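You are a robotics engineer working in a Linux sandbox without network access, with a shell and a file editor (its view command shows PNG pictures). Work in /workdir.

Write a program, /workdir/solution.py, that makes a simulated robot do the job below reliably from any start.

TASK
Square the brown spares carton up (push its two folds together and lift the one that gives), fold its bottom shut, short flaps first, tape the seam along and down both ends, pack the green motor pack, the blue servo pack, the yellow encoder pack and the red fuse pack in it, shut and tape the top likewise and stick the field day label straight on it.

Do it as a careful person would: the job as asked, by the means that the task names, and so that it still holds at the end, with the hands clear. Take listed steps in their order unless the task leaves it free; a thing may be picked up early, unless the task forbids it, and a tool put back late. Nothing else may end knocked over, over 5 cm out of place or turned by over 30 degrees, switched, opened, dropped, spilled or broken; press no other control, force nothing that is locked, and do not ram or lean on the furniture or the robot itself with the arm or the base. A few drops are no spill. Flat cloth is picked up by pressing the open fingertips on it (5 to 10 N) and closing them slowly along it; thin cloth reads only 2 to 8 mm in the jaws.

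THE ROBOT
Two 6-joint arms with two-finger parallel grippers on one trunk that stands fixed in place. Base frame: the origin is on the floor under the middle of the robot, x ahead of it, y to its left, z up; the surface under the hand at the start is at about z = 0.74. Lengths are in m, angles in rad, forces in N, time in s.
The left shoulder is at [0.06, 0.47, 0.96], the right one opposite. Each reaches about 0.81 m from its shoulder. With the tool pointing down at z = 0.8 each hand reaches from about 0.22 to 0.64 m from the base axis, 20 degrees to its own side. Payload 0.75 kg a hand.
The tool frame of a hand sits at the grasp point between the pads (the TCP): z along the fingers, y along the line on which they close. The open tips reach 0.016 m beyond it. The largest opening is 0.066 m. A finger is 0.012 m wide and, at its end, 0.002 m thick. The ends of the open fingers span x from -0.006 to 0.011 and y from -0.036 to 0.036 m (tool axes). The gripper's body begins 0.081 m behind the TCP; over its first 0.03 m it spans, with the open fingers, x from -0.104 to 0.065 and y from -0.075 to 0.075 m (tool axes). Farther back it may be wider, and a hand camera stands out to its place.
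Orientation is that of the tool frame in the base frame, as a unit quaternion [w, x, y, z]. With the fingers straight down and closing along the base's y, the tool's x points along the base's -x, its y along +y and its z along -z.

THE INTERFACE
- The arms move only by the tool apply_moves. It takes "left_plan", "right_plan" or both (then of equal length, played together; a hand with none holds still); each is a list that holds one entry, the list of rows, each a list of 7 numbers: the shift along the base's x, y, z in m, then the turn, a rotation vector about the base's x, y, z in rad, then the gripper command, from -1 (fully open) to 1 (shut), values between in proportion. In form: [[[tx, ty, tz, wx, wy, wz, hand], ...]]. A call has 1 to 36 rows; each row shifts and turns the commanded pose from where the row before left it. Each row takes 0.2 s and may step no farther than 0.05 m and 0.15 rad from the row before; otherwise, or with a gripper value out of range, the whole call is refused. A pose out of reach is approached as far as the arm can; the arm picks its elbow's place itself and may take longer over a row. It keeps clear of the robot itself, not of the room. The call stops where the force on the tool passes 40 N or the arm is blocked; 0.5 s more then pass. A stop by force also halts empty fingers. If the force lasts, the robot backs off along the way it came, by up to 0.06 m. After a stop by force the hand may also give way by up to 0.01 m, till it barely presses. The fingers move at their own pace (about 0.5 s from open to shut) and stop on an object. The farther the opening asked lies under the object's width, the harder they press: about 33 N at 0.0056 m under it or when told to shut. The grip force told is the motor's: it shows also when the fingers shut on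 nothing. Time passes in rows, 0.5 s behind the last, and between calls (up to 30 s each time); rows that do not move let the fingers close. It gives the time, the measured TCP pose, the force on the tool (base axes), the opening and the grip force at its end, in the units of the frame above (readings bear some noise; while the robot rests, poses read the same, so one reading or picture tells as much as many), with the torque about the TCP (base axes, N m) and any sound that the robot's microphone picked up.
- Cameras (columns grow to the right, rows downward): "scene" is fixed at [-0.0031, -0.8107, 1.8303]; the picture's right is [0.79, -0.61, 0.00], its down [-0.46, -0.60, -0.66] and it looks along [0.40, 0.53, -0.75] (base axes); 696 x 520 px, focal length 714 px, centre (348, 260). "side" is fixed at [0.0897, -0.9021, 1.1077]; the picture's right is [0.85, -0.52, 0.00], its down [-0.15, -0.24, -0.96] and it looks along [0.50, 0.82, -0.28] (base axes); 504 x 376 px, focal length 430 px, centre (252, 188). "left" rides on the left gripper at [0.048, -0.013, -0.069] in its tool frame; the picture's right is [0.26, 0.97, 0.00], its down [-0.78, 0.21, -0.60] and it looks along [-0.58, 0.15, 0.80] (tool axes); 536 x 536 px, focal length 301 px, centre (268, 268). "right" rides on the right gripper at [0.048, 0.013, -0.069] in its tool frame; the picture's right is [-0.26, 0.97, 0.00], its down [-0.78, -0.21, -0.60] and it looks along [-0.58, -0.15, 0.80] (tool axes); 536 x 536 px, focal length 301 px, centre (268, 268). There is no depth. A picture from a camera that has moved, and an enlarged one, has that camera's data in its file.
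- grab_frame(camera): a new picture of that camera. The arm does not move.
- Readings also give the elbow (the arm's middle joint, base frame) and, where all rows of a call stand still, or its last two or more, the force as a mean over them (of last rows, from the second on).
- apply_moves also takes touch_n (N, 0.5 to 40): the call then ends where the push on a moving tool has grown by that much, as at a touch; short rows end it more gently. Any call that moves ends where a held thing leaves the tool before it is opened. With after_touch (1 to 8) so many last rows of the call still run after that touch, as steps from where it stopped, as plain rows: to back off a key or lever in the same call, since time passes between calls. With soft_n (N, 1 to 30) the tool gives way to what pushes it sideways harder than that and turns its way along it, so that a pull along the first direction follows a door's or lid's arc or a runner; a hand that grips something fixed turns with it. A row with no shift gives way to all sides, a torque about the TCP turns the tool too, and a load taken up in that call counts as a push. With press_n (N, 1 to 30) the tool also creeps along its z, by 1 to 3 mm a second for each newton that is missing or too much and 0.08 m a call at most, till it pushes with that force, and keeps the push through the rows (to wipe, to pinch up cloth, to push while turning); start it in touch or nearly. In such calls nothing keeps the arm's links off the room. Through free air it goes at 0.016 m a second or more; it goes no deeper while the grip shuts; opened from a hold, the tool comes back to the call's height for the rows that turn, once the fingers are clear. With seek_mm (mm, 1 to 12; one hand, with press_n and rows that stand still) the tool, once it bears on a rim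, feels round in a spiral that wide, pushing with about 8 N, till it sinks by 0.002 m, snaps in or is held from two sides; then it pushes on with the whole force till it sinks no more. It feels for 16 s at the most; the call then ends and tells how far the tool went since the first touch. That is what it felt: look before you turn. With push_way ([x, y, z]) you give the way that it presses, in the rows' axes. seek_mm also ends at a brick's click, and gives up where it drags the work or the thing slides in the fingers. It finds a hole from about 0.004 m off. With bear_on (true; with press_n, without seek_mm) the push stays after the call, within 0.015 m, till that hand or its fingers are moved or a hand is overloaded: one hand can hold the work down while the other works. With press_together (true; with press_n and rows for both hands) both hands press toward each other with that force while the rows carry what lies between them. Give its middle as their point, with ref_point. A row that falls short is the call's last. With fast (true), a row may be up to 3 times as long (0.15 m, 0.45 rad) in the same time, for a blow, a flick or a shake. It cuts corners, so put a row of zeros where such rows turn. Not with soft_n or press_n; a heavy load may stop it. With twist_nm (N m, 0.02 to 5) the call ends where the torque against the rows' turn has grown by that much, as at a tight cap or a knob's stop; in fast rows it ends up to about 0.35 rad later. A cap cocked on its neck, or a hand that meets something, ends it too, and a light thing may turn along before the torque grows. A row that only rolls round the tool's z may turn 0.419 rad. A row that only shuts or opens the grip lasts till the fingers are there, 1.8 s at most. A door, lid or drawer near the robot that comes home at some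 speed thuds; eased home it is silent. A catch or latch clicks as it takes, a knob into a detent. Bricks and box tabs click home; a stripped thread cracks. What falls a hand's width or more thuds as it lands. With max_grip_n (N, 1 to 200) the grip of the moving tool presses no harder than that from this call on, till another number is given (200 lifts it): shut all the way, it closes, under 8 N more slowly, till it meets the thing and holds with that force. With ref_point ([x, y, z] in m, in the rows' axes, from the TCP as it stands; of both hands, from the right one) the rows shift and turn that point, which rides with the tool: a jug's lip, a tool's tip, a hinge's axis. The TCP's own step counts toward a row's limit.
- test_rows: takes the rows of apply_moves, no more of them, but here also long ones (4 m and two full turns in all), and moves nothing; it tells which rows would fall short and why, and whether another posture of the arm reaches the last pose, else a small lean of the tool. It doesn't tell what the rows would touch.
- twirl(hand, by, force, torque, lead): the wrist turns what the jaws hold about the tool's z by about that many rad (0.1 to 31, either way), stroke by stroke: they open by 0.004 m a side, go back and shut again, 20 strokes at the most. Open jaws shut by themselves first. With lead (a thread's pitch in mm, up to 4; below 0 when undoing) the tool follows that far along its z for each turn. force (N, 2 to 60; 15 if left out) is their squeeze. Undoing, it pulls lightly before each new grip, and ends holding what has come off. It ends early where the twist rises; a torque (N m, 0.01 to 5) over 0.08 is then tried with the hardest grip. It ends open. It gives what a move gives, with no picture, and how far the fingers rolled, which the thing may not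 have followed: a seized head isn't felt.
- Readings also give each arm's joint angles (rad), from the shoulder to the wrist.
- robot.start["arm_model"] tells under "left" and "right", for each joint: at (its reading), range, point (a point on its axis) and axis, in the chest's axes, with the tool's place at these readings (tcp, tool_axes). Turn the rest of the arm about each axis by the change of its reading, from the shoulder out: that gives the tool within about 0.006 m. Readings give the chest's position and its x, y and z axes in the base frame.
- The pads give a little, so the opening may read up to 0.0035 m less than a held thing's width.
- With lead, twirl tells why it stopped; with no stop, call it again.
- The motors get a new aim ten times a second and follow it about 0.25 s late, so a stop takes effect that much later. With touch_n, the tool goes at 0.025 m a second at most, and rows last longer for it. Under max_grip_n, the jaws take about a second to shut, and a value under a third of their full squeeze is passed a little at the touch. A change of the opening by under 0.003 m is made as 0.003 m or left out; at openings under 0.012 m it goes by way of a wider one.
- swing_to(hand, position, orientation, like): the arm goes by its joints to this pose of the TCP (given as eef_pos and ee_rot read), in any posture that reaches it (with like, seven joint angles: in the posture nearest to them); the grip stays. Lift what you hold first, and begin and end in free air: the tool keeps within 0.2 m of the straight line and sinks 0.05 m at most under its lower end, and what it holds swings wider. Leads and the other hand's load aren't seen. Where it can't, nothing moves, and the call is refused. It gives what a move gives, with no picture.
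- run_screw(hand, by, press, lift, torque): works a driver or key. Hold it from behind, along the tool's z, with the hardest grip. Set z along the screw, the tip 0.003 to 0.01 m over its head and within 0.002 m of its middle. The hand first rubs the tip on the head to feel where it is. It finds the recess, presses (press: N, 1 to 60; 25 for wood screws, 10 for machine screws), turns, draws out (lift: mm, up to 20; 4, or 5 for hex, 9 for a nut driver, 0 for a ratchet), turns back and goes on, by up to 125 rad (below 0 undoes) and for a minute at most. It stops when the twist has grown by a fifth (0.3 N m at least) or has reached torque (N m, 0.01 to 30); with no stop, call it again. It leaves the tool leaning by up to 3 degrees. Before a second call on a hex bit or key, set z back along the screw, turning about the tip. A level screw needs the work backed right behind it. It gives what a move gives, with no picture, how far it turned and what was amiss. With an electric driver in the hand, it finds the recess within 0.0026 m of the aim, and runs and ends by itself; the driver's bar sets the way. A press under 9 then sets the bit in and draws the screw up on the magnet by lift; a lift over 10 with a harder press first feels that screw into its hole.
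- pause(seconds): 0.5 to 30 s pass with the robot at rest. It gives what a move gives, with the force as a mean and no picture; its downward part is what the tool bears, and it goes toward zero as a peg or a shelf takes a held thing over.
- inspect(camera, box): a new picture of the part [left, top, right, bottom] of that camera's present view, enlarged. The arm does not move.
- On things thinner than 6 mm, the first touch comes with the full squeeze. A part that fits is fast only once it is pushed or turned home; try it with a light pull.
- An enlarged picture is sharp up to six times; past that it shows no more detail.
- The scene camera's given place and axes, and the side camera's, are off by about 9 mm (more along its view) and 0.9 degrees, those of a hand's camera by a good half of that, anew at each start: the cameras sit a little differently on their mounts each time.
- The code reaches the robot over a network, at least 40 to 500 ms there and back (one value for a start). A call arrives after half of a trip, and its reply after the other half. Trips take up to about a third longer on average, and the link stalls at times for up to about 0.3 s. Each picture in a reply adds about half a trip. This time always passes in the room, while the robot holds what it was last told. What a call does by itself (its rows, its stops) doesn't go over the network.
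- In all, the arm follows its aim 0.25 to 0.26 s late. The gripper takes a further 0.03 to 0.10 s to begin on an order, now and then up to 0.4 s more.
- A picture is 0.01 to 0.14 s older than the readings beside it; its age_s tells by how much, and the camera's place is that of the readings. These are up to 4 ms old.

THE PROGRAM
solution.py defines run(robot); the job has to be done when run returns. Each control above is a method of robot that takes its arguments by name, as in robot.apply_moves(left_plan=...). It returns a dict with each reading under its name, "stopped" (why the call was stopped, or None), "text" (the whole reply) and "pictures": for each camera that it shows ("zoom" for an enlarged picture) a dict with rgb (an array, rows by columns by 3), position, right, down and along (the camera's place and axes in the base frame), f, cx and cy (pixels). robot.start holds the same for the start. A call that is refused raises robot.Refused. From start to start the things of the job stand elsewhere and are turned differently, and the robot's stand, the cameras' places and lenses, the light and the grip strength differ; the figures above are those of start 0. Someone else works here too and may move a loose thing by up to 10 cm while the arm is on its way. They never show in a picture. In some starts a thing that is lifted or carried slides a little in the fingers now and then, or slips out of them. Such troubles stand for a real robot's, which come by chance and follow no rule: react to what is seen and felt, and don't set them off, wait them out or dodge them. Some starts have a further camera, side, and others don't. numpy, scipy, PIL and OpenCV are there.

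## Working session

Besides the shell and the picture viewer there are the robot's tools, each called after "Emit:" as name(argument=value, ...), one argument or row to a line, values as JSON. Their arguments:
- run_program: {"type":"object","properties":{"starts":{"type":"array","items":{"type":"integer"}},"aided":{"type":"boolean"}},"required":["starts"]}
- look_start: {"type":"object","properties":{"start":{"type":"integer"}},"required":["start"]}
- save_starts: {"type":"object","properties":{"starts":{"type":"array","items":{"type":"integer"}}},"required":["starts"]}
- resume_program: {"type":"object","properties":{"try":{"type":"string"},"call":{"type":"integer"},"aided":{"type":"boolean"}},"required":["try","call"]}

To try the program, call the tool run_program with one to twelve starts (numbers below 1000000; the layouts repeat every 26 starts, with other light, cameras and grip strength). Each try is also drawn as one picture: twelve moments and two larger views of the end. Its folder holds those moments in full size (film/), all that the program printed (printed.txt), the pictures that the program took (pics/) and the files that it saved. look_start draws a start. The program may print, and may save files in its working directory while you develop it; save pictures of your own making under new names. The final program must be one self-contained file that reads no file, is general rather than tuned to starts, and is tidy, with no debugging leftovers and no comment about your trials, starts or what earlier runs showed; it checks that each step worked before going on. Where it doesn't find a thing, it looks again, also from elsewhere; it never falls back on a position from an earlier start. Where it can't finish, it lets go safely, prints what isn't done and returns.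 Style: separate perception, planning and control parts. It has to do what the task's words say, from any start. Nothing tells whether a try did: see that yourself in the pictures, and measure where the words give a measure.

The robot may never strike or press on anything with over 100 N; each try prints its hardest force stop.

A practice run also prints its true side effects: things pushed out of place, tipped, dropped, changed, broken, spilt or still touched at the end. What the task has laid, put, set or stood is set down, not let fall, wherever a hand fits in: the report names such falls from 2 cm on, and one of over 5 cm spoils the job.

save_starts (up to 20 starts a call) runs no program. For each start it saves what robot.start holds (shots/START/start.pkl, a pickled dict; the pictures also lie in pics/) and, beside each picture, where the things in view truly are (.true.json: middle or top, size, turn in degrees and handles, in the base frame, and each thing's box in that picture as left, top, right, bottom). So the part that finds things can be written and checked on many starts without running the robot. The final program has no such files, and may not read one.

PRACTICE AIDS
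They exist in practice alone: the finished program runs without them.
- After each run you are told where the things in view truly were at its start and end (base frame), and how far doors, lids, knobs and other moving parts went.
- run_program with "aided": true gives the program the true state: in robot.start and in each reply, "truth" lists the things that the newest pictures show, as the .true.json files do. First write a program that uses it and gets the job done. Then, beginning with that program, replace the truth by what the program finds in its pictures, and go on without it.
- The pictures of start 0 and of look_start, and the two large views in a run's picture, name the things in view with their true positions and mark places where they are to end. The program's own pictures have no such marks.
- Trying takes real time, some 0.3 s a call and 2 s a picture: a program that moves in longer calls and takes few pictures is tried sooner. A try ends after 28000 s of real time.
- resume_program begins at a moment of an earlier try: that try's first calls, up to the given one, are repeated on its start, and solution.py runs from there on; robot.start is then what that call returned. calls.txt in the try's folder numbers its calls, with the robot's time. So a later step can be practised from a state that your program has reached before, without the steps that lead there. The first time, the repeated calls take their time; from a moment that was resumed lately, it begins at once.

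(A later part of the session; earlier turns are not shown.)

```bash
cd /workdir && cat src/e_moves.py
```

```text
# ======================================================================
# Planning: the paths on which the hands work on the things. Angles given as plain numbers are in degrees.
# ======================================================================

MAX_GAP = 0.066
TIP = vec(0.0025, 0, 0.016)  # the point between the fingertips, in the tool frame
CAMERA, CAMERA_AIM = vec(0.048, 0, -0.069), 31  # where a hand's camera sits, and how far off the tool's z it sees best


def tip_at(R, point):
    return Pose(point - R @ TIP, R)


def lean(toward, tilt):
    """The tool's axes when it leans back from upright toward a direction; the jaws close across that direction."""
    way, c, s = heading(bearing(toward)), math.cos(rad(tilt)), math.sin(rad(tilt))
    return axes_zx(-s * way - c * Z, c * way - s * Z)


def watching(target, toward, distance, slant):
    """The pose from which a hand's camera looks at a target, standing off toward a direction."""
    eye = target - distance * lean(toward, slant)[:, 2]
    R = lean(toward, slant - CAMERA_AIM)
    return Pose(eye - R @ CAMERA, R)


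# For the left hand (the right one mirrors it): its place, the point of the table that it points at, and its roll.
SURVEY = (((0.36, 0.34, 1.08), (0.38, 0.33), 0), ((0.25, 0.35, 1.05), (0.45, 0.3), -30),
          ((0.3, 0.2, 1.15), (0.58, 0), 0), ((0.36, 0.14, 1.12), (0.42, -0.12), 0),
          ((0.4, 0.18, 1.1), (0.4, 0.14), 0), ((0.5, 0.22, 0.98), (0.56, 0.08), 0),
          ((0.5, 0.32, 1.0), (0.42, 0.12), -70), ((0.42, 0.12, 0.95), (0.44, 0.05), -110),
          ((0.34, 0.13, 0.97), (0.5, 0.16), -60), ((0.28, 0.28, 0.96), (0.44, 0.15), 70),
          ((0.44, 0.15, 1.0), (0.38, 0.1), 100), ((0.46, 0.4, 1.04), (0.45, 0.2), 120),
          ((0.36, 0.55, 1.08), (0.44, 0.58), 20), ((0.45, 0.58, 1.06), (0.45, 0.6), -60))


def surveying(side, shoulder):
    """Poses from which a hand's camera sees the table from many sides; the two hands keep out of each other's way."""
    poses, mirror = [], vec(1, SIGN[side], 1)
    for place, target, roll in SURVEY[::SIGN[side]]:
        way = mirror * (vec(*target, TABLE) - place)
        poses.append(Pose(mirror * place, turn(way, SIGN[side] * rad(roll))
                          @ axes_zx(way, (shoulder - mirror * place) * (1, 1, 0))))
    return poses


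def dragging(start, goal, spot, shoulder, tilt, force=14):
    """Fingertips pressed on a spot of the flat carton take it from one place to another."""
    frames = [start.middle.toward(goal.middle, k) for k in np.linspace(0, 1, 5)]
    toward = frames[2].inv()(shoulder) - spot
    poses = [frame * tip_at(lean(toward, tilt), spot + Z * 0.009) for frame in frames]
    pulls = [0.4 * force * unit(b.p - a.p + 1e-6) for a, b in zip(poses, poses[1:])]
    return ([poses[0].shifted(Z * 0.09), poses[0].shifted(Z * 0.012), poses[0].pushing(-Z * force)]
            + [pose.pushing(pull - Z * force) for pose, pull in zip(poses[1:], pulls)]
            + [poses[-1].shifted(Z * 0.012), poses[-1].shifted(Z * 0.09)])


def at_fold(frame, side, x, z, tilt=40, inward=0.0, down=0.0):
    """Shut fingers that point at one of the lying carton's two outer folds."""
    way = SIGN[side] * frame.R[:, 0]
    R = axes_zy(way * math.tan(rad(tilt)) - Z, -frame.R[:, 0])
    return tip_at(R, frame((x, 0, z))).pushing(inward * way - down * Z)


def at_rising_fold(frame, angle, inward=0.0, down=0.0, outside=0.0, above=0.0):
    x, z = vec(LONG / 2 + outside, 0.002 + above) + SHORT * heading(rad(angle))[:2]
    return at_fold(frame, "right", x, z, 40 - 0.3 * min(angle, 60), inward, down)


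FOLD_PUSH = ((2, 14), (8, 14), (15, 10), (30, 6), (50, 4), (70, 3), (90, 3))  # angle and force as the fold rises
OVERBEND = (100, 112, 125, 138)
BESIDE_FOLDS = {"left": -LONG / 2 - 0.022, "right": LONG / 2 + SHORT + 0.022}


def squaring(frame):
    """The outline of both hands' moves in squaring the carton up."""
    paths = {side: [at_fold(frame, side, x, z) for z in (0.1, 0.004)] for side, x in BESIDE_FOLDS.items()}
    paths["left"] += [at_fold(frame, "left", -LONG / 2, 0.004)] + leaving_fold(frame)
    paths["right"] += [at_rising_fold(frame, angle) for angle in (2, 30, 60, 90) + OVERBEND]
    return paths


def leaving_fold(frame):
    return [at_fold(frame, "left", -0.13, 0.035), at_fold(frame, "left", -0.26, 0.14)]


def clamp_axis(carton):
    """The line on which both hands hold the carton between them: the y axis of this frame."""
    if isinstance(carton, Sleeve):
        return carton.middle * flat_pose(0, 0, carton.rise[2] / 2 + BOARD, math.pi / 2)
    return carton.frame.shifted(Z * (0.095 if carton.inverted else 0.084))


def fork(side, axis, roll, out=0.0, force=0.0):
    """Parted fingertips on one end of the carton; the y axis of the frame runs from hand to hand."""
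    way = SIGN[side] * axis.R[:, 1]
    R = turn(axis.R[:, 1], rad(roll)) @ lean(way, 90 - 13 * math.cos(rad(roll)))
    return tip_at(R, axis.p + way * (END + out)).pushing(-force * way)


def carrying(side, start, goal, first, roll, force=8):
    """One hand's part in moving the carton between both hands, rolling it over on the way or else sliding it."""
    ends = [Pose((*end.p[:2], TABLE + 0.16), end.R) if roll else end for end in (start, goal)]
    return ([fork(side, start, first, 0.04).shifted(Z * 0.17), fork(side, start, first, 0.022).shifted(Z * 0.01),
             fork(side, start, first, 0.003), fork(side, start, first, 0, force)]
            + [fork(side, ends[0].toward(ends[1], k), first + k * roll, 0, force) for k in np.linspace(0, 1, 9)]
            + [fork(side, goal.shifted(-Z * 0.002), first + roll, 0, force),
               fork(side, goal, first + roll, 0.022).shifted(Z * 0.01), fork(side, goal, first + roll, 0.04).shifted(Z * 0.17)])


def on_flap(carton, way, angle, radius, off, shift=0.0):
    """A point by the flap that hinges toward a direction: so far from the hinge and off its outer face; and its normal."""
    short = abs(way @ carton.frame.R[:, 1]) > 0.5
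    hinge = carton.frame((0, shift, carton.hinge - INSET * short)) + way * ((END if short else SIDE) - BOARD / 2)
    c, s = math.cos(rad(angle)), math.sin(rad(angle))
    normal = c * way + s * Z
    return hinge + radius * (c * Z - s * way) + off * normal, normal


# The paths on the flaps have two poses on the way in and three on the way out. The hand leans by so much more than usual.


def folding_short(carton, side, more):
    """Bends a short flap far into the carton, so that it stays down."""
    way = SIGN[side] * carton.frame.R[:, 1]
    R, first = lean(way, 30 + more), min(math.degrees(carton.flaps[SIDES.index(side)]), 0) - 20

    def pose(angle, force=0.0):
        point, normal = on_flap(carton, way, angle, np.interp(angle, (0, 40), (0.056, 0.036)), 0.005)
        return tip_at(R, point).pushing(-force * normal)

    return ([pose(first).shifted(Z * 0.08), pose(first)]
            + [pose(angle, np.interp(angle, (0, 53), (0, 8))) for angle in np.linspace(0, 153, 10)]
            + [pose(100), pose(55), pose(55).shifted(Z * 0.09)])


def folding_long(carton, side, more):
    """Folds a long flap down: the left hand the far one, the right hand the near one."""
    way = SIGN[side] * carton.frame.R[:, 0]
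    R = lean(SIGN[side] * carton.frame.R[:, 1], 45 + 10 * SIGN[side] + more)
    first = min(math.degrees(carton.flaps[2 + SIDES.index(side)]), 0) - 15

    def pose(angle, force=0.0):
        edge, _ = on_flap(carton, way, angle, FLAP, 0, 0.05 - SIGN[side] * 0.012)
        c, s = math.cos(rad(max(angle, 0))), math.sin(rad(max(angle, 0)))
        return tip_at(R, edge + (0.017 * s + 0.01 * c) * way + (0.006 * s - 0.017 * c) * Z).pushing(
            -force * (c * way + s * Z))

    start = pose(first).shifted(way * 0.01)
    return ([start.shifted(Z * 0.07), start]
            + [pose(angle, np.interp(angle, (-50, 30), (0, 6))) for angle in np.linspace(first, 90, 10)]
            + [pose(70), pose(30), pose(30).shifted(Z * 0.06)])


def spreading(carton, side, more):
    """Bends a long flap outward, so that a hand fits into the carton."""
    way = SIGN[side] * carton.frame.R[:, 0]
    R = lean(SIGN[side] * carton.frame.R[:, 1], 35 + 10 * SIGN[side] + more)

    def pose(angle, force=0.0):
        point, normal = on_flap(carton, way, -angle, 0.056, -0.004, 0.07)
        return tip_at(R, point).pushing(force * normal)

    start = pose(-max(math.degrees(carton.flaps[2 + SIDES.index(side)]), 0)).shifted(-way * 0.015)
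    return ([start.shifted(Z * 0.07), start]
            + [pose(angle, np.interp(angle, (0, 53), (0, 6))) for angle in np.linspace(0, 108, 8)]
            + [pose(70), pose(40), pose(40).shifted(Z * 0.08)])


def holding_flaps(carton):
    """The open left fingers press both long flaps flat."""
    pose = carton.frame * tip_at(lean(heading(rad(75)), 55), vec(0, 0.04, carton.top + 0.004))
    return [pose.shifted(Z * 0.12), pose.shifted(Z * 0.05), pose.pushing(-Z * 15)]


def holding_aside(carton):
    """The shut left fingers keep the far flap down, beside the tape's way."""
    pose = carton.frame * tip_at(lean(heading(rad(52)), 62), vec(0.058, 0.05, carton.top + 0.003))
    return [pose.shifted(Z * 0.035), pose.shifted(Z * 0.003), pose.pushing(-Z * 14)]


def gun_grip(tilt=31):
    """The right hand's pose in the gun's frame."""
    return Pose((-0.037, -0.018, -0.008), lean(-X, tilt))


def sagged(grip, times=1.0):
    """The grip once the lifted gun has sagged in the jaws."""
    return grip.toward(Pose((0.005, -0.002, 0.001), turn(Y, rad(6))).inv() * grip, times)


def fetching(pose):
    """The way down to the lying gun."""
    return [pose.shifted(Z * 0.17), pose.shifted(Z * 0.035), pose]


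# The roller's way over the carton: its place along the seam and over the top, the gun's slope, and the forces with
# which it presses along the seam and down. The hand rests between these runs.
NEAR, FAR = -END - ROLLER_RADIUS, END + ROLLER_RADIUS
TAPE_RUNS = (
    ((NEAR - 0.03, 0.04, 60, 0, 0), (NEAR - 0.015, -0.055, 60, 0, 0)),
    ((NEAR, -0.055, 60, 0, 0), (NEAR, -0.055, 60, 5, 0), (NEAR, -0.015, 60, 5, 0), (NEAR, 0, 60, 2, -2),
     (NEAR + 0.004, 0.02, 60, 0, -2), (0.015 - END, 0.02, 60, 1, 0), (0.018 - END, ROLLER_RADIUS, 60, 0, 8),
     (-0.05, ROLLER_RADIUS, 60, 0, 8)),
    ((0.04, ROLLER_RADIUS, 45, 0, 8), (0.098, ROLLER_RADIUS, 30, 0, 8), (0.108, ROLLER_RADIUS, 25, 0, 4),
     (END + 0.003, 0.011, 25, 0, 1), (FAR + 0.008, 0.004, 25, 0, 0), (FAR + 0.008, -0.008, 25, 0, 0)),
    ((FAR, -0.008, 25, -4, 0), (FAR, -0.05, 25, -4, 0), (FAR, -0.056, 55, -3, 0), (FAR + 0.01, -0.065, 55, 0, 0),
     (FAR + 0.025, -0.05, 55, 0, 0)),
    ((FAR + 0.028, 0.03, 55, 0, 0), (0.05, 0.07, 60, 0, 0), (-0.15, 0.06, 60, 0, 0)))


def taping(carton, grip):
    """The right hand's paths for the runs of a taping."""
    seam = carton.frame.R[:, 1]

    def pose(place, height, slope, forward, down):
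        roller, (c, s, _) = carton.frame((0, place, carton.top + height)), heading(rad(slope))
        R = axes_zx(-carton.frame.R[:, 0], -c * seam - s * Z)
        return (Pose(roller - R @ GUN_ROLLER, R) * grip).pushing(forward * seam - down * Z, roller)

    return [[pose(*point) for point in run] for run in TAPE_RUNS]


def pack_grip(size, tilt=8, sideways=0):
    """The hand's pose in a pack's frame: the jaws close along its y, and the hand leans toward its x."""
    return tip_at(turn(X, rad(sideways)) @ lean(X, tilt), Z * (size[2] / 2 - 0.016))


# Where the packs go, in the middle of the carton where the short flaps pass them: across the seam, and on what.
LAYOUT = {"green": (0.029, None), "blue": (-0.031, None), "yellow": (-0.033, "blue"), "red": (0.036, "green")}


def stowed(carton, name, sizes):
    """A pack's frame as the hand lets go of it in the carton, and as it then lies.

    On the floor a pack lies along the seam and goes in tilted, for the hand to clear the wall; on top it lies across.
    """
    across, below = LAYOUT[name]
    size, level = sizes[name], 2 * BOARD + (sizes[below][2] if below else 0)
    lying = carton.frame * flat_pose(across, 0, level + size[2] / 2, rad(180 if below else -90))
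    tilt = 0.0 if below else math.copysign(rad(10), across)
    return lying.turned(turn(carton.frame.R[:, 1], -tilt)).shifted(Z * abs(tilt) * size[1] / 2), lying


def descent(pose, height=0.09):
    """The way down to a pose along the tool's own axis."""
    return [pose.shifted(-pose.R[:, 2] * height), pose.shifted(-pose.R[:, 2] * 0.03), pose]


def label_grip(pitch, flip, skew=0):
    """The hand's pose in the label's frame as it pinches the free end."""
    R = turn(Z, rad(skew)) @ axes_zx(vec(1, 0, -math.tan(rad(pitch))), flip * Y)
    return tip_at(R, vec(0.018 - LABEL[0] / 2, 0, -0.003))


def peeling(label, flip, skew):
    """Three poses to the label's free end, and three away with it."""
    pose = label * label_grip(20, flip, skew)
    back = -unit(pose.R[:, 2] * (1, 1, 0))
    return ([pose.shifted(0.05 * back + 0.1 * Z), pose.shifted(0.04 * back), pose]
            + [pose.shifted(label.R @ vec(-x, 0, z)) for x, z in ((0.03, 0.015), (0.08, 0.06), (0.08, 0.14))])


def laying(place, flip, skew):
    """Four poses lower the hanging label so that its far end lands first; in three more the fingers draw off it."""
    R = label_grip(35, flip, skew).R

    def pose(height, back=0.0):
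        return place * tip_at(R, vec(LABEL[0] / 2 - math.sqrt(0.075 ** 2 - min(height, 0.05) ** 2) - back, 0, height))

    return [pose(0.1), pose(0.055), pose(0.03), pose(0.004), pose(0.006, 0.02), pose(0.015, 0.05), pose(0.08, 0.09)]


def dabbing(place, x, tilt):
    """Parted fingertips press the label on, leaning toward its far end."""
    pose = place * tip_at(lean(X, tilt), X * x)
    return [pose.shifted(Z * 0.015), pose.pushing(-Z * 8), pose.shifted(Z * 0.015)]
```

```bash
cd /workdir && cat src/f_plan.py
```

```text
# ======================================================================
# Planning: room, reach and places. A margin of 1 is ample; under 0 a move can't be made.
# ======================================================================

SAFE_LEVEL = TABLE + 0.32
STAND = Block.spanning(Pose(), (-0.3, 0.17), (-0.7, 0.7), (0, 0.83))

# Balls (x, y, z, radius) that cover a shut finger and the rest of a hand, in the tool frame.
FINGER_BALLS = np.array([(0.002, 0.001, 0.012, 0.004), (0, 0.005, -0.005, 0.008), (0, 0.01, -0.028, 0.015),
                         (0, 0.014, -0.055, 0.022)])
HAND_BALLS = np.array([(0, -0.055, -0.095, 0.022), (0, 0, -0.095, 0.03), (0, 0.055, -0.095, 0.022), (0, 0, -0.14, 0.04),
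                       (0, 0, -0.2, 0.04), (0.05, 0, -0.08, 0.026), (-0.08, 0, -0.125, 0.03)])


def outline(*things):
    """Tiny balls all over things."""
    points = np.concatenate([block.surface() for thing in things for block in thing.blocks()])
    return np.column_stack([points, np.full(len(points), 0.001)])


def swept(balls, poses):
    return np.concatenate([np.column_stack([pose(balls[:, :3]), balls[:, 3]]) for pose in poses])


def apart(balls, others):
    distances = np.linalg.norm(balls[:, None, :3] - others[None, :, :3], axis=2)
    return float((distances - balls[:, 3:] - others[:, 3]).min())


def distance_from(block, balls):
    """How far a block is from the nearest of the balls."""
    return float((block.distance(balls[:, :3]) - balls[:, 3]).min())


def choose(options, margins, purpose):
    """Of (cost, option) pairs, the option whose least margin is best for its cost."""
    best, choice = -math.inf, None
    for cost, option in sorted(options, key=lambda pair: pair[0]):
        least = 1.0
        if least - cost <= best:
            break
        for margin in margins(option):
            least = min(least, margin)
            if least <= max(0.0, best + cost):
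                break
        else:
            best, choice = least - cost, option
    if choice is None:
        raise Trouble("there is no room or no reach to " + purpose)
    return choice


def places(xs, ys, yaws):
    """Frames on the table, on a grid given by (first, last, step) three times; the turn is in degrees."""
    ranges = [np.arange(first, last + step / 2, step) for first, last, step in (xs, ys, yaws)]
    return [flat_pose(x, y, TABLE, rad(yaw)) for x, y, yaw in itertools.product(*ranges)]


def effort(a, b):
    """The cost of moving a thing between two frames."""
    return norm((b.p - a.p)[:2]) + 0.2 * abs(wrap(b.yaw - a.yaw))


Move = collections.namedtuple("Move", "paths gap")  # each hand's waypoints, and the jaws' gap


class Grasp(collections.namedtuple("Grasp", "side block grip gap")):
    """A hand's move onto a pack; the grip is its pose in the frame of the pack's block."""

    @property
    def paths(self):
        return {self.side: descent(self.block.pose * self.grip)}


class GunGrasp(collections.namedtuple("GunGrasp", "frame grip")):
    """The right hand's move onto the lying gun, whose frame this is."""

    side, gap = "right", 0.052

    @property
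    def paths(self):
        return {"right": fetching(self.frame * self.grip)}


class Labelling(collections.namedtuple("Labelling", "side label flip skew place tilt")):
    """A hand's move onto the label, with its grip, the label's place on the carton and the other hand's lean there."""

    gap = 0.03

    @property
    def paths(self):
        return {self.side: peeling(self.label, self.flip, self.skew)}


class World:
    """What is known to stand where."""

    def __init__(self, edge, things, clutter_points):
        self.edge, self.things, self.clutter = edge, things, cKDTree(clutter_points)
        self.lifted = None  # the name of a thing that a hand has taken from its place

    def but(self, name, thing):
        """The world as it would be with a thing elsewhere."""
        other = copy.copy(self)
        other.things = {**self.things, name: thing}
        return other

    def clearance(self, balls, without=()):
        points = balls[:, :3]
        distance = self.clutter.query(points, distance_upper_bound=0.12)[0] - 0.004
        blocks = [block for name, thing in self.things.items() if name not in (*without, self.lifted)
                  for block in thing.blocks()]
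        for block in blocks + [STAND]:
            distance = np.minimum(distance, block.distance(points))
        return float((distance - balls[:, 3]).min())

    def room(self, balls, without=()):
        over_table = 1.0 if "table" in without else (balls[:, 2] - balls[:, 3] - TABLE).min() / 0.005
        return min(over_table, (self.clearance(balls, without) - 0.003) / 0.022)


class Planner:
    def __init__(self, models, world):
        self.models, self.world = models, world

    def with_carton(self, carton):
        return Planner(self.models, self.world.but("carton", carton))

    def balls(self, side, poses, gap, held=None):
        """Balls that cover a hand, what it holds (balls in the tool frame) and its forearm, at all these poses."""
        model, finger = self.models[side], FINGER_BALLS + (0, gap / 2, 0, 0)
        hand = np.concatenate([finger, finger * (1, -1, 1, 1), HAND_BALLS] + ([] if held is None else [held]))
        wrists = np.array([pose.p - model.hand * pose.R[:, 2] for pose in poses])
        elbows = model.elbows(wrists)
        forearm = np.concatenate([wrists + k * (elbows - wrists) for k in (0.2, 0.4, 0.6, 0.8, 1.0)])
        return np.concatenate([swept(hand, poses), np.column_stack([forearm, np.full(len(forearm), 0.035)])])

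    def margins(self, move, without=(), held=None):
        for side, path in move.paths.items():
            yield self.models[side].rate(path)[0]
        for side, path in move.paths.items():
            yield self.world.room(self.balls(side, along(path), move.gap, held), without)

    def route(self, side, here, goal, gap, held, others):
        """Joint angles to pass through on a clear way to a goal; others are the balls of the other arm."""
        model = self.models[side]

        def retreats(q):
            """Postures higher up and nearer the shoulder, each as a list of one stop; and the empty list."""
            pose = model.chain(q)[0]
            rise, inward = max(SAFE_LEVEL - pose.p[2], 0), unit((model.shoulder - pose.p) * (1, 1, 0))
            tracks = [model.follow(along([pose, pose.shifted(up * Z + back * inward)]), q)
                      for up, back in ((rise / 2, 0.02), (rise, 0.04), (rise + 0.08, 0.08), (rise, 0.18))]
            return [[]] + [[tuple(track[-1])] for track in tracks
                           if track is not None and model.room(track) > 0.05 and (track[:, 4] * q[4]).min() > 0]

        @functools.cache
        def clearance(a, b):
            track = np.linspace(a, b, 2 + int(np.abs(np.subtract(b, a)).max() / 0.08))
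            balls = self.balls(side, [model.chain(q)[0] for q in track], gap, held)
            least = min(self.world.clearance(balls), apart(balls, others) - 0.01, (balls[:, 2] - balls[:, 3]).min() - TABLE)
            return least - 0.05 * (a[4] * b[4] < 0)

        here, goal, home = tuple(here), tuple(goal), tuple(model.solve(self.home(side))[0])
        ends = min(clearance(here, here), clearance(goal, goal))
        floor, ample = min(0.0, ends - 0.006), min(0.03, ends - 0.002)
        ways = [[here] + up + aside + over + [goal] for up in retreats(here) for aside in ([], [home]) for over in retreats(goal)]
        way = choose([(0.02 * len(way) + 0.02 * np.abs(np.diff(way, axis=0)).max(1).sum(), way) for way in ways],
                     lambda way: ((clearance(*leg) - floor) / (ample - floor) for leg in zip(way, way[1:])),
                     "move the %s hand" % side)
        return np.array(way[1:])

    def home(self, side):
        return Pose((0.33, SIGN[side] * 0.36, SAFE_LEVEL), lean(vec(-1, SIGN[side] * 0.4, 0), 10))

    def watch(self, side, target, distance, around=0):
        """A move to where a hand's camera sees a target well, from the side of its shoulder or so far round from that."""
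        toward = bearing(self.models[side].shoulder - target) + rad(around)
        options = [(0.01 * abs(slant - 35) + 0.004 * abs(aside) + 2 * more,
                    Move({side: [watching(target, heading(toward + rad(aside)), distance + more, slant)]}, MAX_GAP))
                   for slant in (15, 25, 35, 45, 55) for aside in (-30, 0, 30) for more in (0, 0.06, 0.15)]

        def margins(move):
            yield from self.margins(move)
            yield (self.world.clearance(self.balls(side, move.paths[side], MAX_GAP)) - 0.02) / 0.03

        return choose(options, margins, "look with the %s hand" % side)

    # ---- the flat carton

    def drag(self, start, goal):
        """The move that takes the flat carton to a goal: by the right hand alone where it needn't turn."""
        def paths(side, spots):
            shoulder = self.models[side].shoulder
            for spot in (vec(x, y, 0) for x, y in spots):
                ends = [start.middle(spot), goal.middle(spot)]
                reach = max(norm((end - shoulder)[:2]) for end in ends)
                if reach < 0.66 and min(end[0] for end in ends) > self.world.edge + 0.02:
                    path = dragging(start, goal, spot, shoulder, float(np.interp(reach, (0.57, 0.63), (5, 16))))
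                    yield spot, functools.cache(lambda path=path: min(
                        self.margins(Move({side: path}, 0.03), ("carton", *PACKS)))), path

        if abs(wrap(goal.frame.yaw - start.frame.yaw)) < rad(4):
            options = [(norm(spot), ([margin], {"right": path}))
                       for spot, margin, path in paths("right", itertools.product((-0.06, 0, 0.06), repeat=2))]
        else:
            spots = list(itertools.product((-0.165, -0.11, 0, 0.11, 0.165), (-0.105, 0, 0.105)))
            options = [(3 * (0.4 - norm(a - b)), ([left_margin, right_margin], {"left": left, "right": right}))
                       for (a, left_margin, left), (b, right_margin, right)
                       in itertools.product(paths("left", spots), paths("right", spots))
                       if norm(a - b) > 0.24 and min(l.p[1] - r.p[1] for l, r in zip(left, right)) > 0.1]
        return Move(choose(options, lambda option: (margin() for margin in option[0]), "drag the carton")[1], 0.03)

    def sliding_room(self, start, goal):
        balls = swept(outline(Sleeve.flat(0, 0, 0)) - (0, 0, TABLE, 0), along([start.middle, goal.middle], 0.02, 0.1))
        return self.world.room(balls, ("carton", "table", *PACKS))

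    def squaring_margins(self, frame):
        yield (frame.p[0] - self.world.edge - 0.075) / 0.03
        yield from self.margins(Move(squaring(frame), 0), ("carton", "table", *PACKS))
        leaning = Sleeve(frame * Pose(-0.02 * X), rad(135))
        yield self.world.room(outline(Sleeve(frame), leaning), ("carton", "table", *PACKS))

    def squaring_place(self, flat):
        options = [(1.5 * effort(flat.middle, place), Sleeve.flat(*place.p[:2], place.yaw))
                   for place in places((0.34, 0.5, 0.02), (-0.32, -0.14, 0.02), (-100, -60, 5))]
        straight = [(cost - 0.1, Sleeve.flat(*option.middle.p[:2], flat.frame.yaw)) for cost, option in options
                    if abs(wrap(option.frame.yaw - flat.frame.yaw)) < rad(2.5)]
        return choose([(-0.3, flat)] + straight + options, lambda option: self.squaring_margins(option.frame),
                      "square the carton")

    def way(self, flat, goal):
        """The places through which the flat carton is dragged to a goal, turning it a part of the way at a time."""
        if goal is flat:
            return [flat]
        angle = wrap(goal.frame.yaw - flat.frame.yaw)
        turns = math.ceil((abs(angle) - rad(4)) / rad(35))
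        spots = [tuple(place.p[:2]) for place in places((0.32, 0.5, 0.02), (-0.32, -0.12, 0.02), (0, 0, 1))]
        first, last = (0, *flat.middle.p[:2]), (turns, *goal.middle.p[:2])

        @functools.cache
        def at(stop):
            lying = Sleeve.flat(*stop[1:], flat.frame.yaw + angle * stop[0] / max(turns, 1))
            return lying, min(1.0, (stop[1] - self.world.edge - 0.07) / 0.03, self.sliding_room(lying, lying))

        queue, reached = [(0.0, [first])], set()
        while queue:
            cost, stops = heapq.heappop(queue)
            stop = stops[-1]
            if stop in reached:
                continue
            if len(stops) > 1:
                (before, had), (lying, has) = at(stops[-2]), at(stop)
                if self.sliding_room(before, lying) < min(had, has, 0.3) - 0.1 or not self.can(self.drag, before, lying):
                    continue
            if stop == last:
                return [at(stop)[0] for stop in stops]
            reached.add(stop)
            onward = [(stop[0] + 1, *spot) for spot in spots + [last[1:]] if math.dist(spot, stop[1:]) < 0.07]
            for step in [last] if stop[0] == turns else onward + [(0, *spot) for spot in spots if stop == first]:
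                if step == last or at(step)[1] > 0.1:
                    heapq.heappush(queue, (cost + 0.25 - 0.1 * at(step)[1] + math.dist(step[1:], stop[1:]), stops + [step]))
        raise Trouble("there is no room to turn the flat carton")

    @staticmethod
    def can(plan, *arguments):
        try:
            plan(*arguments)
        except Trouble:
            return False
        return True

    # ---- the carton between both hands

    def carry(self, start, goal, rolls, without=()):
        """Both hands' move between two axes of the carton, with one of these rolls; and its margin."""
        def margins(paths):
            return self.margins(Move(paths, 0.045), ("carton", *without))

        def best(roll):
            paths = {side: choose([(0.005 * abs(aside), carrying(side, start, goal, first + aside, roll))
                                   for first in (0, 180) for aside in (0, 20, -20, 40, -40)],
                                  lambda path: margins({side: path}), "carry the carton") for side in SIDES}
            return Move(paths, 0.045), min(margins(paths))

        return choose([(0.0, best(roll)) for roll in rolls if self.can(best, roll)], lambda option: option[1:],
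                      "carry the carton")

    def on_flaps(self, bending, carton):
        """Both hands' move on two flaps."""
        return Move({side: choose([(0.03 * abs(more), bending(carton, side, more)) for more in (0, 4, -7, -14)],
                                  lambda path: [self.models[side].rate(path)[0]], "fold a flap") for side in SIDES},
                    0.02 if bending is folding_short else 0)

    def work_moves(self, carton):
        """All that the hands do at the standing carton: the moves, each with what is held in it."""
        yield Move({"left": holding_flaps(carton) + holding_aside(carton)}, MAX_GAP), None
        for grip in (gun_grip(), sagged(gun_grip(), 1.3)):
            yield Move({"right": sum(taping(carton, grip), [])}, 0.02), swept(outline(Gun(Pose())), [grip.inv()])
        yield self.on_flaps(folding_short, carton), None
        yield self.on_flaps(folding_long, carton.folded(0, 0, *[0 if carton.inverted else -60] * 2)), None
        if not carton.inverted:
            yield self.on_flaps(spreading, carton), None
            for name, size in PACKS.items():
                yield Move({"right": descent(stowed(carton, name, PACKS)[0] * pack_grip(size), 0.2)}, MAX_GAP), None

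    def work_margins(self, frame):
        cartons = [Carton(frame, inverted, (0, 0, 0, 0)) for inverted in (True, False)]
        yield (cartons[1].pieces()[0][:, 0].min() - self.world.edge + 0.04) / 0.04
        yield self.world.room(outline(cartons[1].folded(0, 0, -108, -108)), ("carton", "table", *PACKS))
        try:
            for move, held in itertools.chain(*map(self.work_moves, cartons)):
                yield from self.margins(move, ("carton", "gun", *PACKS), held)
            yield self.carry(*map(clamp_axis, cartons), (180, -180), PACKS)[1] + 0.1
        except Trouble:
            yield -1.0

    def work_place(self):
        usual = flat_pose(0.42, -0.18, TABLE, rad(30))
        return choose([(effort(usual, place), place) for place in places((0.34, 0.48, 0.01), (-0.24, -0.12, 0.02),
                                                                        (10, 40, 5))],
                      self.work_margins, "work on the carton")

    def traffic(self, way, work):
        """Low balls that cover what the carton and the hands sweep through in the whole job."""
        lying = way[-1]
        upright = Carton(work, False, np.radians((0, 0, -108, -108)))
        moves = [(self.drag(a, b), None) for a, b in zip(way, way[1:])] + [(Move(squaring(lying.frame), 0), None)]
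        moves += [*self.work_moves(Carton(work, True, (0, 0, 0, 0))), *self.work_moves(upright.folded(0, 0, 0, 0))]
        for axis in [clamp_axis(upright)] + [clamp_axis(Sleeve(lying.frame * Pose(x * X), rad(90))) for x in (0, -0.04)]:
            moves.append((Move({side: [fork(side, axis, roll, 0.03) for roll in (0, 180)] for side in SIDES}, 0.045), None))
        balls = np.concatenate(
            [self.balls(side, along(path), move.gap, held) for move, held in moves for side, path in move.paths.items()]
            + [swept(outline(Sleeve.flat(0, 0, 0)) - (0, 0, TABLE, 0), along([flat.middle for flat in way], 0.02, 0.1)),
               outline(upright, *(Sleeve(lying.frame * Pose(x * X), rad(135)) for x in (0, -0.04)))])
        return balls[balls[:, 2] - balls[:, 3] < TABLE + 0.07]

    # ---- the packs

    def grasp(self, name, side, block, stowing=False):
        """The best way for a hand to take a pack; one that it is to put into the carton it has to hold straight."""
        leans = (itertools.product((8, 0, 16), (0,), (0,)) if stowing else
                 itertools.product((8, 0, 16, 24, 32, 40), (0, 10, -10, 20, -20), (0, 18, -18)))
        options = []
        for (tilt, sideways, askew), spun, play in itertools.product(leans, map(block.spun, range(4)), (0.026, 0.018, 0.011)):
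            width = spun.size[1] + 0.006 * bool(askew)
            if width < (min(block.size[:2]) + 0.001 if stowing else 0.056):
                gripped = Block(spun.pose * flat_pose(0, 0, 0, rad(askew)), spun.size)
                options.append((0.012 * abs(tilt - 8) + 0.03 * abs(sideways) + 0.012 * abs(askew)
                                + 20 * (0.026 - play + width - min(block.size[:2])),
                                Grasp(side, gripped, pack_grip(spun.size, tilt, sideways), min(width + play, MAX_GAP))))
        return choose(options, lambda grasp: self.margins(grasp, (name,)), "take the %s pack" % name)

    def spot(self, name, grasp, suits, costs):
        """Where a grasped pack is best put down: a free place that suits."""
        shoulder = self.models[grasp.side].shoulder

        def margins(block):
            yield (block.corners()[:, 0].min() - self.world.edge) / 0.02
            yield (self.world.clearance(outline(block), (name,)) - 0.01) / 0.035
            yield from suits(block)
            yield from self.margins(grasp._replace(block=block), (name,))

        return choose([(costs(place.p) + 0.002 * abs(aside),
                        standing_on(TABLE, grasp.block.size, *place.p[:2], bearing(shoulder - place.p) + rad(aside)))
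                       for place in places((0.28, 0.58, 0.02), (-0.12, 0.46, 0.02), (0, 0, 1))
                       for aside in (0, 45, -45, 90, -90)], margins, "put the %s pack down" % name)

    def handing_over(self, name, grasp):
        """Where a grasped pack is put down for the other hand to take it."""
        taker = OTHER[grasp.side]

        def suits(block):
            yield (0.64 - norm((block.pose.p - self.models[taker].shoulder)[:2])) / 0.04
            yield max(min(self.margins(Grasp(taker, spun, pack_grip(spun.size), MAX_GAP), (name,)))
                      for spun in map(block.spun, range(4)) if spun.size[1] <= spun.size[0])

        return self.spot(name, grasp, suits, lambda point: norm(point[:2] - (0.36, 0.02)))

    def in_the_way(self, name, traffic, work):
        """Whether a pack lies in the traffic, or will be out of reach once the carton stands at its work place."""
        block, later = self.world.things[name], self.with_carton(Carton(work, False, np.radians((0, 0, -60, -60))))
        return distance_from(block, traffic) < 0.01 or not (self.can(later.grasp, name, "left", block)
                                                            or self.can(later.grasp, name, "right", block, True))

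    def parking(self, name, grasp, traffic):
        """Where the left hand puts a grasped pack to have it out of the traffic."""
        return self.spot(name, grasp, lambda spot: [(distance_from(spot, traffic) - 0.018) / 0.02],
                         lambda point: 1.5 * norm((point - grasp.block.pose.p)[:2]))

    # ---- the gun

    def gun_grasp(self):
        """A grasp of the gun with which the carton can be taped. The jaws set right a gun that lies a little askew."""
        frame, carton = self.world.things["gun"].frame, self.world.things["carton"]

        def margins(grasp):
            yield from self.margins(grasp, ("gun",))
            for times in (0.4, 1.4):
                yield self.models["right"].rate(sum(taping(carton, sagged(grasp.grip, times)), []))[0]

        return choose([(0.01 * (31 - tilt) + 0.025 * abs(askew),
                        GunGrasp(frame.turned(turn(Z, rad(askew)), frame(gun_grip().p)), gun_grip(tilt)))
                       for tilt in (31, 27, 23, 19) for askew in (0, 7, -7, 14, -14)], margins, "take the tape gun")

    def gun_return(self, frame, grip):
        """The move that lays the gun down where it was, or nearly so."""
        return choose([(0.03 * abs(askew), GunGrasp(frame.turned(turn(Z, rad(askew))), grip)) for askew in (0, 8, -8, 16, -16)],
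                      lambda move: self.margins(move, ("gun", "table")), "lay the tape gun down")

    # ---- the label

    def labelling(self):
        """The best way to take the label and stick it on, and its margin."""
        carton, label = self.world.things["carton"], self.world.things["feeder"].frame

        def margins(way):
            dabs = dabbing(way.place, 0.031, way.tilt) + dabbing(way.place, -0.033, way.tilt)
            yield from self.margins(way, ("feeder",))
            yield from self.margins(Move({way.side: laying(way.place, way.flip, way.skew)}, 0.01), ("carton",))
            yield from self.margins(Move({OTHER[way.side]: dabs}, 0.03), ("carton",))

        places = {side: carton.frame * flat_pose(-0.032, 0, carton.top, -SIGN[side] * math.pi / 2) for side in SIDES}
        way = choose([(0.02 * abs(skew) + 0.005 * (tilt - 25), Labelling(side, label, flip, skew, places[side], tilt))
                      for side in SIDES for flip in (1, -1) for skew in (0, 15, -15, 30, -30) for tilt in (25, 40, 55)],
                     margins, "take the label and stick it on")
        return way, min(margins(way)) - 0.02 * abs(way.skew)

    def labelling_place(self):
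        """Where the shut carton has to stand for the label to be taken and stuck on."""
        carton = self.world.things["carton"]

        def margins(moved):
            if moved is not carton:
                yield (moved.pieces()[0][:, 0].min() - self.world.edge + 0.01) / 0.03
                frames = along([carton.frame, moved.frame])
                yield self.world.room(outline(*map(carton.moved, frames)), ("carton", "table")) + 0.2
            planner = self.with_carton(moved)
            yield planner.labelling()[1] if self.can(planner.labelling) else -1.0
            if moved is not carton:
                move = clamp_axis(carton), clamp_axis(moved), (0,)
                yield self.carry(*move)[1] if self.can(self.carry, *move) else -1.0

        return choose([(-0.5, carton)] + [(effort(carton.frame, place), carton.moved(place)) for place in
                                          places((0.33, 0.45, 0.03), (-0.34, 0.18, 0.04), (-15, 45, 15))],
                      margins, "take the label and stick it on")
```

```bash
cd /workdir && cat src/a_geom.py src/b_things.py
```

```text
import collections
import copy
import functools
import heapq
import itertools
import math

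import cv2
import numpy as np
from scipy.spatial import cKDTree
from scipy.spatial.transform import Rotation


class Trouble(Exception):
    """A step could not be done or did not pass its check."""


# ======================================================================
# Geometry
# ======================================================================

X, Y, Z = np.eye(3)
SIDES = ("left", "right")
SIGN = {"left": 1, "right": -1}
OTHER = {"left": "right", "right": "left"}
rad = math.radians


def vec(*values):
    return np.array(values, float)


def norm(v):
    return math.hypot(*v)


def unit(v):
    return np.asarray(v, float) / norm(v)


def cross(a, b):
    return vec(a[1] * b[2] - a[2] * b[1], a[2] * b[0] - a[0] * b[2], a[0] * b[1] - a[1] * b[0])


def from_rotvec(w):
    return cv2.Rodrigues(np.array(w, float))[0]


def to_rotvec(R):
    return cv2.Rodrigues(R)[0].ravel()


def turn(axis, angle):
    return from_rotvec(unit(axis) * angle)


def wrap(angle, period=2 * math.pi):
    return (angle + period / 2) % period - period / 2


def heading(angle):
    return vec(math.cos(angle), math.sin(angle), 0.0)


def bearing(v):
    return math.atan2(v[1], v[0])


def axes_zy(z, y):
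    """The rotation with this z axis whose y axis lies nearest to y."""
    z = unit(z)
    y = unit(np.asarray(y, float) - z * np.dot(y, z))
    return np.array([cross(y, z), y, z]).T


def axes_zx(z, x):
    """The rotation with this z axis whose x axis lies nearest to x."""
    return axes_zy(z, cross(z, x))


class Pose:
    """A rigid frame: origin p and axes R. As a goal for a hand it may carry a force and a moment to exert."""

    def __init__(self, p=(0, 0, 0), R=None, load=None):
        self.p = np.array(p, float)
        self.R = np.eye(3) if R is None else np.array(R, float)
        self.load = np.zeros(6) if load is None else load

    def __mul__(self, other):
        return Pose(self.p + self.R @ other.p, self.R @ other.R)

    def __call__(self, points):
        return np.asarray(points, float) @ self.R.T + self.p

    def inv(self):
        return Pose(-self.R.T @ self.p, self.R.T)

    def shifted(self, d):
        return Pose(self.p + d, self.R, self.load)

    def pushing(self, force, point=None):
        arm = np.zeros(3) if point is None else point - self.p
        return Pose(self.p, self.R, self.load + vec(*force, *cross(arm, force)))

    def slack(self):
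        return Pose(self.p, self.R)

    def turned(self, R, about=None):
        about = self.p if about is None else about
        return Pose(about + R @ (self.p - about), R @ self.R)

    def toward(self, other, s):
        w = to_rotvec(other.R @ self.R.T)
        return Pose(self.p + s * (other.p - self.p), from_rotvec(s * w) @ self.R,
                    self.load + s * (other.load - self.load))

    def gap(self, other):
        return norm(other.p - self.p), norm(to_rotvec(other.R @ self.R.T))

    @property
    def yaw(self):
        return bearing(self.R[:, 0])


def flat_pose(x, y, z, yaw):
    return Pose((x, y, z), turn(Z, yaw))


def along(path, step=0.03, angle=0.25):
    """Near poses along the straight lines between a path's waypoints."""
    poses = [path[0]]
    for a, b in zip(path, path[1:]):
        count = 1 + int(max(np.divide(a.gap(b), (step, angle))))
        poses += [a.toward(b, k / count) for k in range(1, count)] + [b]
    return poses


# How the soft joints behave, from the shoulder to the wrist.
JOINT_STIFFNESS = vec(75, 190, 150, 44, 42, 10)  # N m/rad
JOINT_FRICTION = vec(2.5, 11, 8, 3.5, 4, 4) / 1000  # rad that a moving joint trails by
JOINT_SAG = vec(0, 2.7, 2.7, 10, 6, 2) / 1000  # rad for each N m of the arm's own weight


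class ArmModel:
    """Kinematics of one arm, from the joint axes that the robot reports."""

    def __init__(self, model, chest):
        used = [i for i, a in enumerate(model["axis"]) if norm(a) > 0.5]
        self.used = used
        self.at = np.array(model["at"])[used]
        self.ranges = self.limits = np.array(model["range"])[used]
        self.points = np.array(model["point"])[used] + chest
        self.axes = np.array([unit(model["axis"][i]) for i in used])
        axes = np.array(model["tool_axes"]).T
        self.tool = Pose(np.array(model["tcp"]) + chest, axes_zy(axes[:, 2], axes[:, 1]))
        self.shoulder = self.points[1]
        self.upper = norm(self.points[2] - self.points[1])
        self.fore = norm(self.points[4] - self.points[2])
        self.hand = norm(self.tool.p - self.points[4])
        self.zero, points, axes = self.chain(np.zeros(6))
        self.senses = np.sign(axes[[0, 3, 5], 2]).tolist()
        rise = points[2] - self.shoulder
        self.crook = math.atan2(rise[0], rise[2])

    def chain(self, q):
        """The tool's pose, a point on each joint's axis, and the axes."""
        move, points, axes = Pose(), [], []
        for point, axis, change in zip(self.points, self.axes, q - self.at):
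            points.append(move(point))
            axes.append(move.R @ axis)
            R = from_rotvec(axis * change)
            move = move * Pose(point - R @ point, R)
        return move * self.tool, np.array(points), np.array(axes)

    def solve(self, pose):
        """Both wrist postures that reach the pose with the elbow up; limits are not applied."""
        d = pose.p - self.hand * pose.R[:, 2] - self.shoulder
        reach = norm(d)
        if not 0.1 < reach < self.upper + self.fore - 1e-4:
            return []
        lift = math.acos((self.upper ** 2 + reach ** 2 - self.fore ** 2) / (2 * self.upper * reach))
        drop = math.acos((self.fore ** 2 + reach ** 2 - self.upper ** 2) / (2 * self.fore * reach))
        slope, swing = math.asin(d[2] / reach), bearing(d)
        q2 = math.pi / 2 - self.crook - slope - lift
        q3 = math.pi / 2 - (slope - drop) - q2
        rest = (turn(Z, swing) @ turn(Y, q2 + q3)).T @ pose.R @ self.zero.R.T
        bend = math.acos(min(1.0, max(-1.0, rest[2, 2])))
        first, last = math.atan2(rest[1, 2], rest[0, 2]), math.atan2(rest[2, 1], -rest[2, 0])
        s1, s4, s6 = self.senses
        return [vec(s1 * swing, q2, q3, s4 * wrap(first + flip), sign * bend, s6 * wrap(last + flip))
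                for flip, sign in ((0.0, 1), (math.pi, -1))]

    def elbows(self, wrists):
        """Where the elbow is for each of these places of the wrist."""
        reach = np.linalg.norm(wrists - self.shoulder, axis=1, keepdims=True)
        way = (wrists - self.shoulder) / reach
        up = (Z - way * way[:, 2:]) / np.sqrt(1 - way[:, 2:] ** 2)
        ahead = (self.upper ** 2 + reach ** 2 - self.fore ** 2) / (2 * reach)
        return self.shoulder + ahead * way + np.sqrt(np.maximum(self.upper ** 2 - ahead ** 2, 0)) * up

    def room(self, q):
        """How far (rad) the nearest joint is from its limit."""
        return float(min((q - self.limits[:, 0]).min(), (self.limits[:, 1] - q).min()))

    def follow(self, poses, q):
        """Joint angles along a run of near poses, starting from q; None where one is out of reach."""
        track = []
        for pose in poses:
            options = [q + wrap(s - q) for s in self.solve(pose)]
            if not options:
                return None
            q = min(options, key=lambda s: np.abs(s - q).max())
            track.append(q)
        return np.array(track)

    def rate(self, path, now=None):
        """The best wrist posture for a path: its margin (1 is ample, under 0 fails) and its first joint angles."""
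        slack = self.upper + self.fore - max(norm(p.p - self.hand * p.R[:, 2] - self.shoulder) for p in path)
        if slack < 0.005:
            return -1.0 + slack, None
        poses, best = along(path, 0.05), (False, -1.0, None)
        for first in self.solve(poses[0]):
            track = self.follow(poses, first)
            if track is not None:
                margin = min((self.room(track) - 0.05) / 0.2, (np.abs(track[:, 4]).min() - 0.1) / 0.2,
                             (slack - 0.005) / 0.025)
                kept = now is not None and margin > 0.3 and now[4] * first[4] > 0
                best = max(best, (kept, margin, first), key=lambda option: option[:2])
        return best[1:]

    def give(self, q, load):
        """How far beyond q the joints have to aim to bear the arm's weight and exert the load."""
        tool, points, axes = self.chain(q)
        weight = np.zeros(6)
        for mass, centre, n in ((0.8, points[1:3].mean(0), 2), (0.75, points[[2, 4]].mean(0), 3),
                                (0.75, points[4] + 0.09 * tool.R[:, 2], 6)):
            weight[:n] += (np.cross(centre - points[:n], -9.81 * mass * Z) * axes[:n]).sum(1)
        torque = ((np.cross(tool.p - points, load[:3]) + load[3:]) * axes).sum(1)
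        return torque / JOINT_STIFFNESS - JOINT_SAG * weight


# ======================================================================
# The things of the job
# ======================================================================

TABLE = 0.74


class Block:
    """A box with its middle at a pose."""

    SIGNS = np.array(list(itertools.product((-0.5, 0.5), repeat=3)))

    def __init__(self, pose, size):
        self.pose, self.size = pose, np.array(size, float)

    @classmethod
    def spanning(cls, frame, *ranges):
        return cls(frame * Pose(np.mean(ranges, 1)), np.ptp(ranges, 1))

    def corners(self):
        return self.pose(self.SIGNS * self.size)

    def blocks(self):
        return [self]

    def pieces(self):
        return [self.corners()]

    def surface(self):
        """Points all over its faces."""
        steps = np.stack(np.meshgrid(*(np.linspace(-0.5, 0.5, 2 + int(s / 0.035)) for s in self.size)), -1)
        return self.pose(steps[np.abs(steps).max(-1) == 0.5] * self.size)

    def spun(self, quarters):
        """The same box, with its frame turned about z."""
        return Block(self.pose * flat_pose(0, 0, 0, quarters * math.pi / 2), self.size[[quarters % 2, 1 - quarters % 2, 2]])

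    def distance(self, points):
        """How far points are outside the box; negative inside."""
        beyond = np.abs(self.pose.inv()(points)) - self.size / 2
        return np.linalg.norm(np.maximum(beyond, 0), axis=-1) + np.minimum(beyond.max(-1), 0)


def standing_on(level, size, x, y, yaw):
    return Block(flat_pose(x, y, level + size[2] / 2, yaw), size)


def drum(frame, x, y, radius, low, high):
    """Points round an upright cylinder."""
    return frame([vec(x, y, z) + radius * heading(k * math.pi / 12) for k in range(24) for z in (low, high)])


PACKS = {"green": (0.096, 0.042, 0.040), "blue": (0.062, 0.046, 0.034),
         "yellow": (0.054, 0.048, 0.038), "red": (0.066, 0.038, 0.024)}

# The carton: its walls between the creases, and its flaps. The short flaps hinge a little nearer the middle.
LONG, SHORT, TALL, FLAP, BOARD = 0.22, 0.15, 0.102, 0.075, 0.0035
INSET = 0.004
FLAT = 0.03  # the angle of the short walls as it comes
END, SIDE = LONG / 2 + BOARD, SHORT / 2 + BOARD  # from the standing carton's middle to its outer faces


class Sleeve:
    """The lying carton, with its short walls raised by an angle.

    Its frame is on the table under the long wall that lies on it: x runs to the fold that lifts, y to the top end.
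    """

    def __init__(self, frame, angle=FLAT):
        self.frame, self.angle = frame, angle
        self.rise = SHORT * vec(math.cos(angle), 0, math.sin(angle))
        self.middle = frame * Pose(X * self.rise[0] / 2)

    @classmethod
    def flat(cls, x, y, yaw):
        return cls(flat_pose(x, y, TABLE, yaw) * Pose(-X * SHORT / 2))

    def pieces(self):
        """The corners of its walls and of its flaps."""
        half = LONG / 2 + BOARD * math.sin(self.angle)
        return [self.frame([vec(x, y, z) + k * self.rise for x in (-length, length) for y in (-width, width)
                            for z in (0, 2 * BOARD + 0.001) for k in (0, 1)])
                for length, width in ((half, TALL / 2), (half - 0.003, TALL / 2 + FLAP - 0.001))]

    def blocks(self):
        length, width = END + abs(self.rise[0]) / 2, TALL / 2 + FLAP
        return [Block.spanning(self.middle, (-length, length), (-width, width), (0, self.rise[2] + 2 * BOARD))]


class Carton:
    """The standing carton. Its frame is on the table under its middle: x across the seam, y along it.

    The upper flaps' angles (0 upright, a quarter turn shut) are those at +y, -y, +x and -x.
    """

    def __init__(self, frame, inverted, flaps):
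        self.frame, self.inverted, self.flaps = frame, inverted, np.array(flaps, float)
        self.hinge = TALL + (FLAP if inverted else BOARD / 2)
        self.top = self.hinge + BOARD / 2

    def moved(self, frame):
        return Carton(frame, self.inverted, self.flaps)

    def folded(self, *degrees):
        return Carton(self.frame, self.inverted, np.radians(degrees))

    def blocks(self):
        parts = [Block.spanning(self.frame, (-SIDE, SIDE), (-END, END), (0, self.hinge))]
        for k, angle in enumerate(self.flaps):
            reach, width, height = (END, SHORT, self.hinge - INSET) if k < 2 else (SIDE, LONG, self.hinge)
            hinge = (self.frame * flat_pose(0, 0, height, rad((90, -90, 0, 180)[k]))
                     * Pose((reach - BOARD / 2, 0, 0), turn(Y, -angle)))
            parts.append(Block.spanning(hinge, (-BOARD / 2, BOARD / 2), (-width / 2, width / 2), (0, FLAP)))
        return parts

    def pieces(self):
        return [block.corners() for block in self.blocks()]


# The tape gun in its own frame, as it lies: x from the handle to the roller, z up along the roll's axis.
GUN_LEVEL = 0.029
GUN_WEIGHT, GUN_BALANCE = 4.5, vec(0.025, 0.005, 0)
GUN_HUB = vec(0.0345, 0.008, 0)
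GUN_ROLLER, ROLLER_RADIUS = vec(0.1415, -0.0505, 0), 0.012


class Gun:
    def __init__(self, frame):
        self.frame = frame
        self.handle = Block.spanning(frame, (-0.153, -0.027), (-0.0265, -0.008), (-0.017, 0.017))

    def blocks(self):
        return [self.handle, Block.spanning(self.frame, (-0.03, 0.088), (-0.046, 0.062), (-0.029, 0.029)),
                Block.spanning(self.frame, (0.08, 0.154), (-0.063, -0.02), (-0.029, 0.029))]

    def pieces(self):
        """Its red parts."""
        return [drum(self.frame, *GUN_HUB[:2], 0.0365, 0.026, 0.027), self.handle.corners()]


# The label in its own frame: x runs from its free end to the end that sticks on the feeder.
LABEL = (0.093, 0.062, 0.0)
FEEDER_HEIGHT = 0.075


class Feeder:
    def __init__(self, frame):
        self.frame = frame  # that of the label which it offers

    def blocks(self):
        return [Block.spanning(self.frame, (-0.022, 0.096), (-0.045, 0.045), (-FEEDER_HEIGHT, 0)),
                Block(self.frame, LABEL)]

    def pieces(self):
        return [Block(self.frame, LABEL).corners()]


# Each thing has blocks, which cover it, and convex pieces, which show in its colour.
COLOURS = {**{name: name for name in PACKS}, "carton": "brown", "gun": "red", "feeder": "white"}
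TITLES = {**{name: name + " pack" for name in PACKS}, "carton": "carton", "gun": "tape gun", "feeder": "label"}


def middle(thing):
    return np.concatenate(thing.pieces()).mean(0)
```

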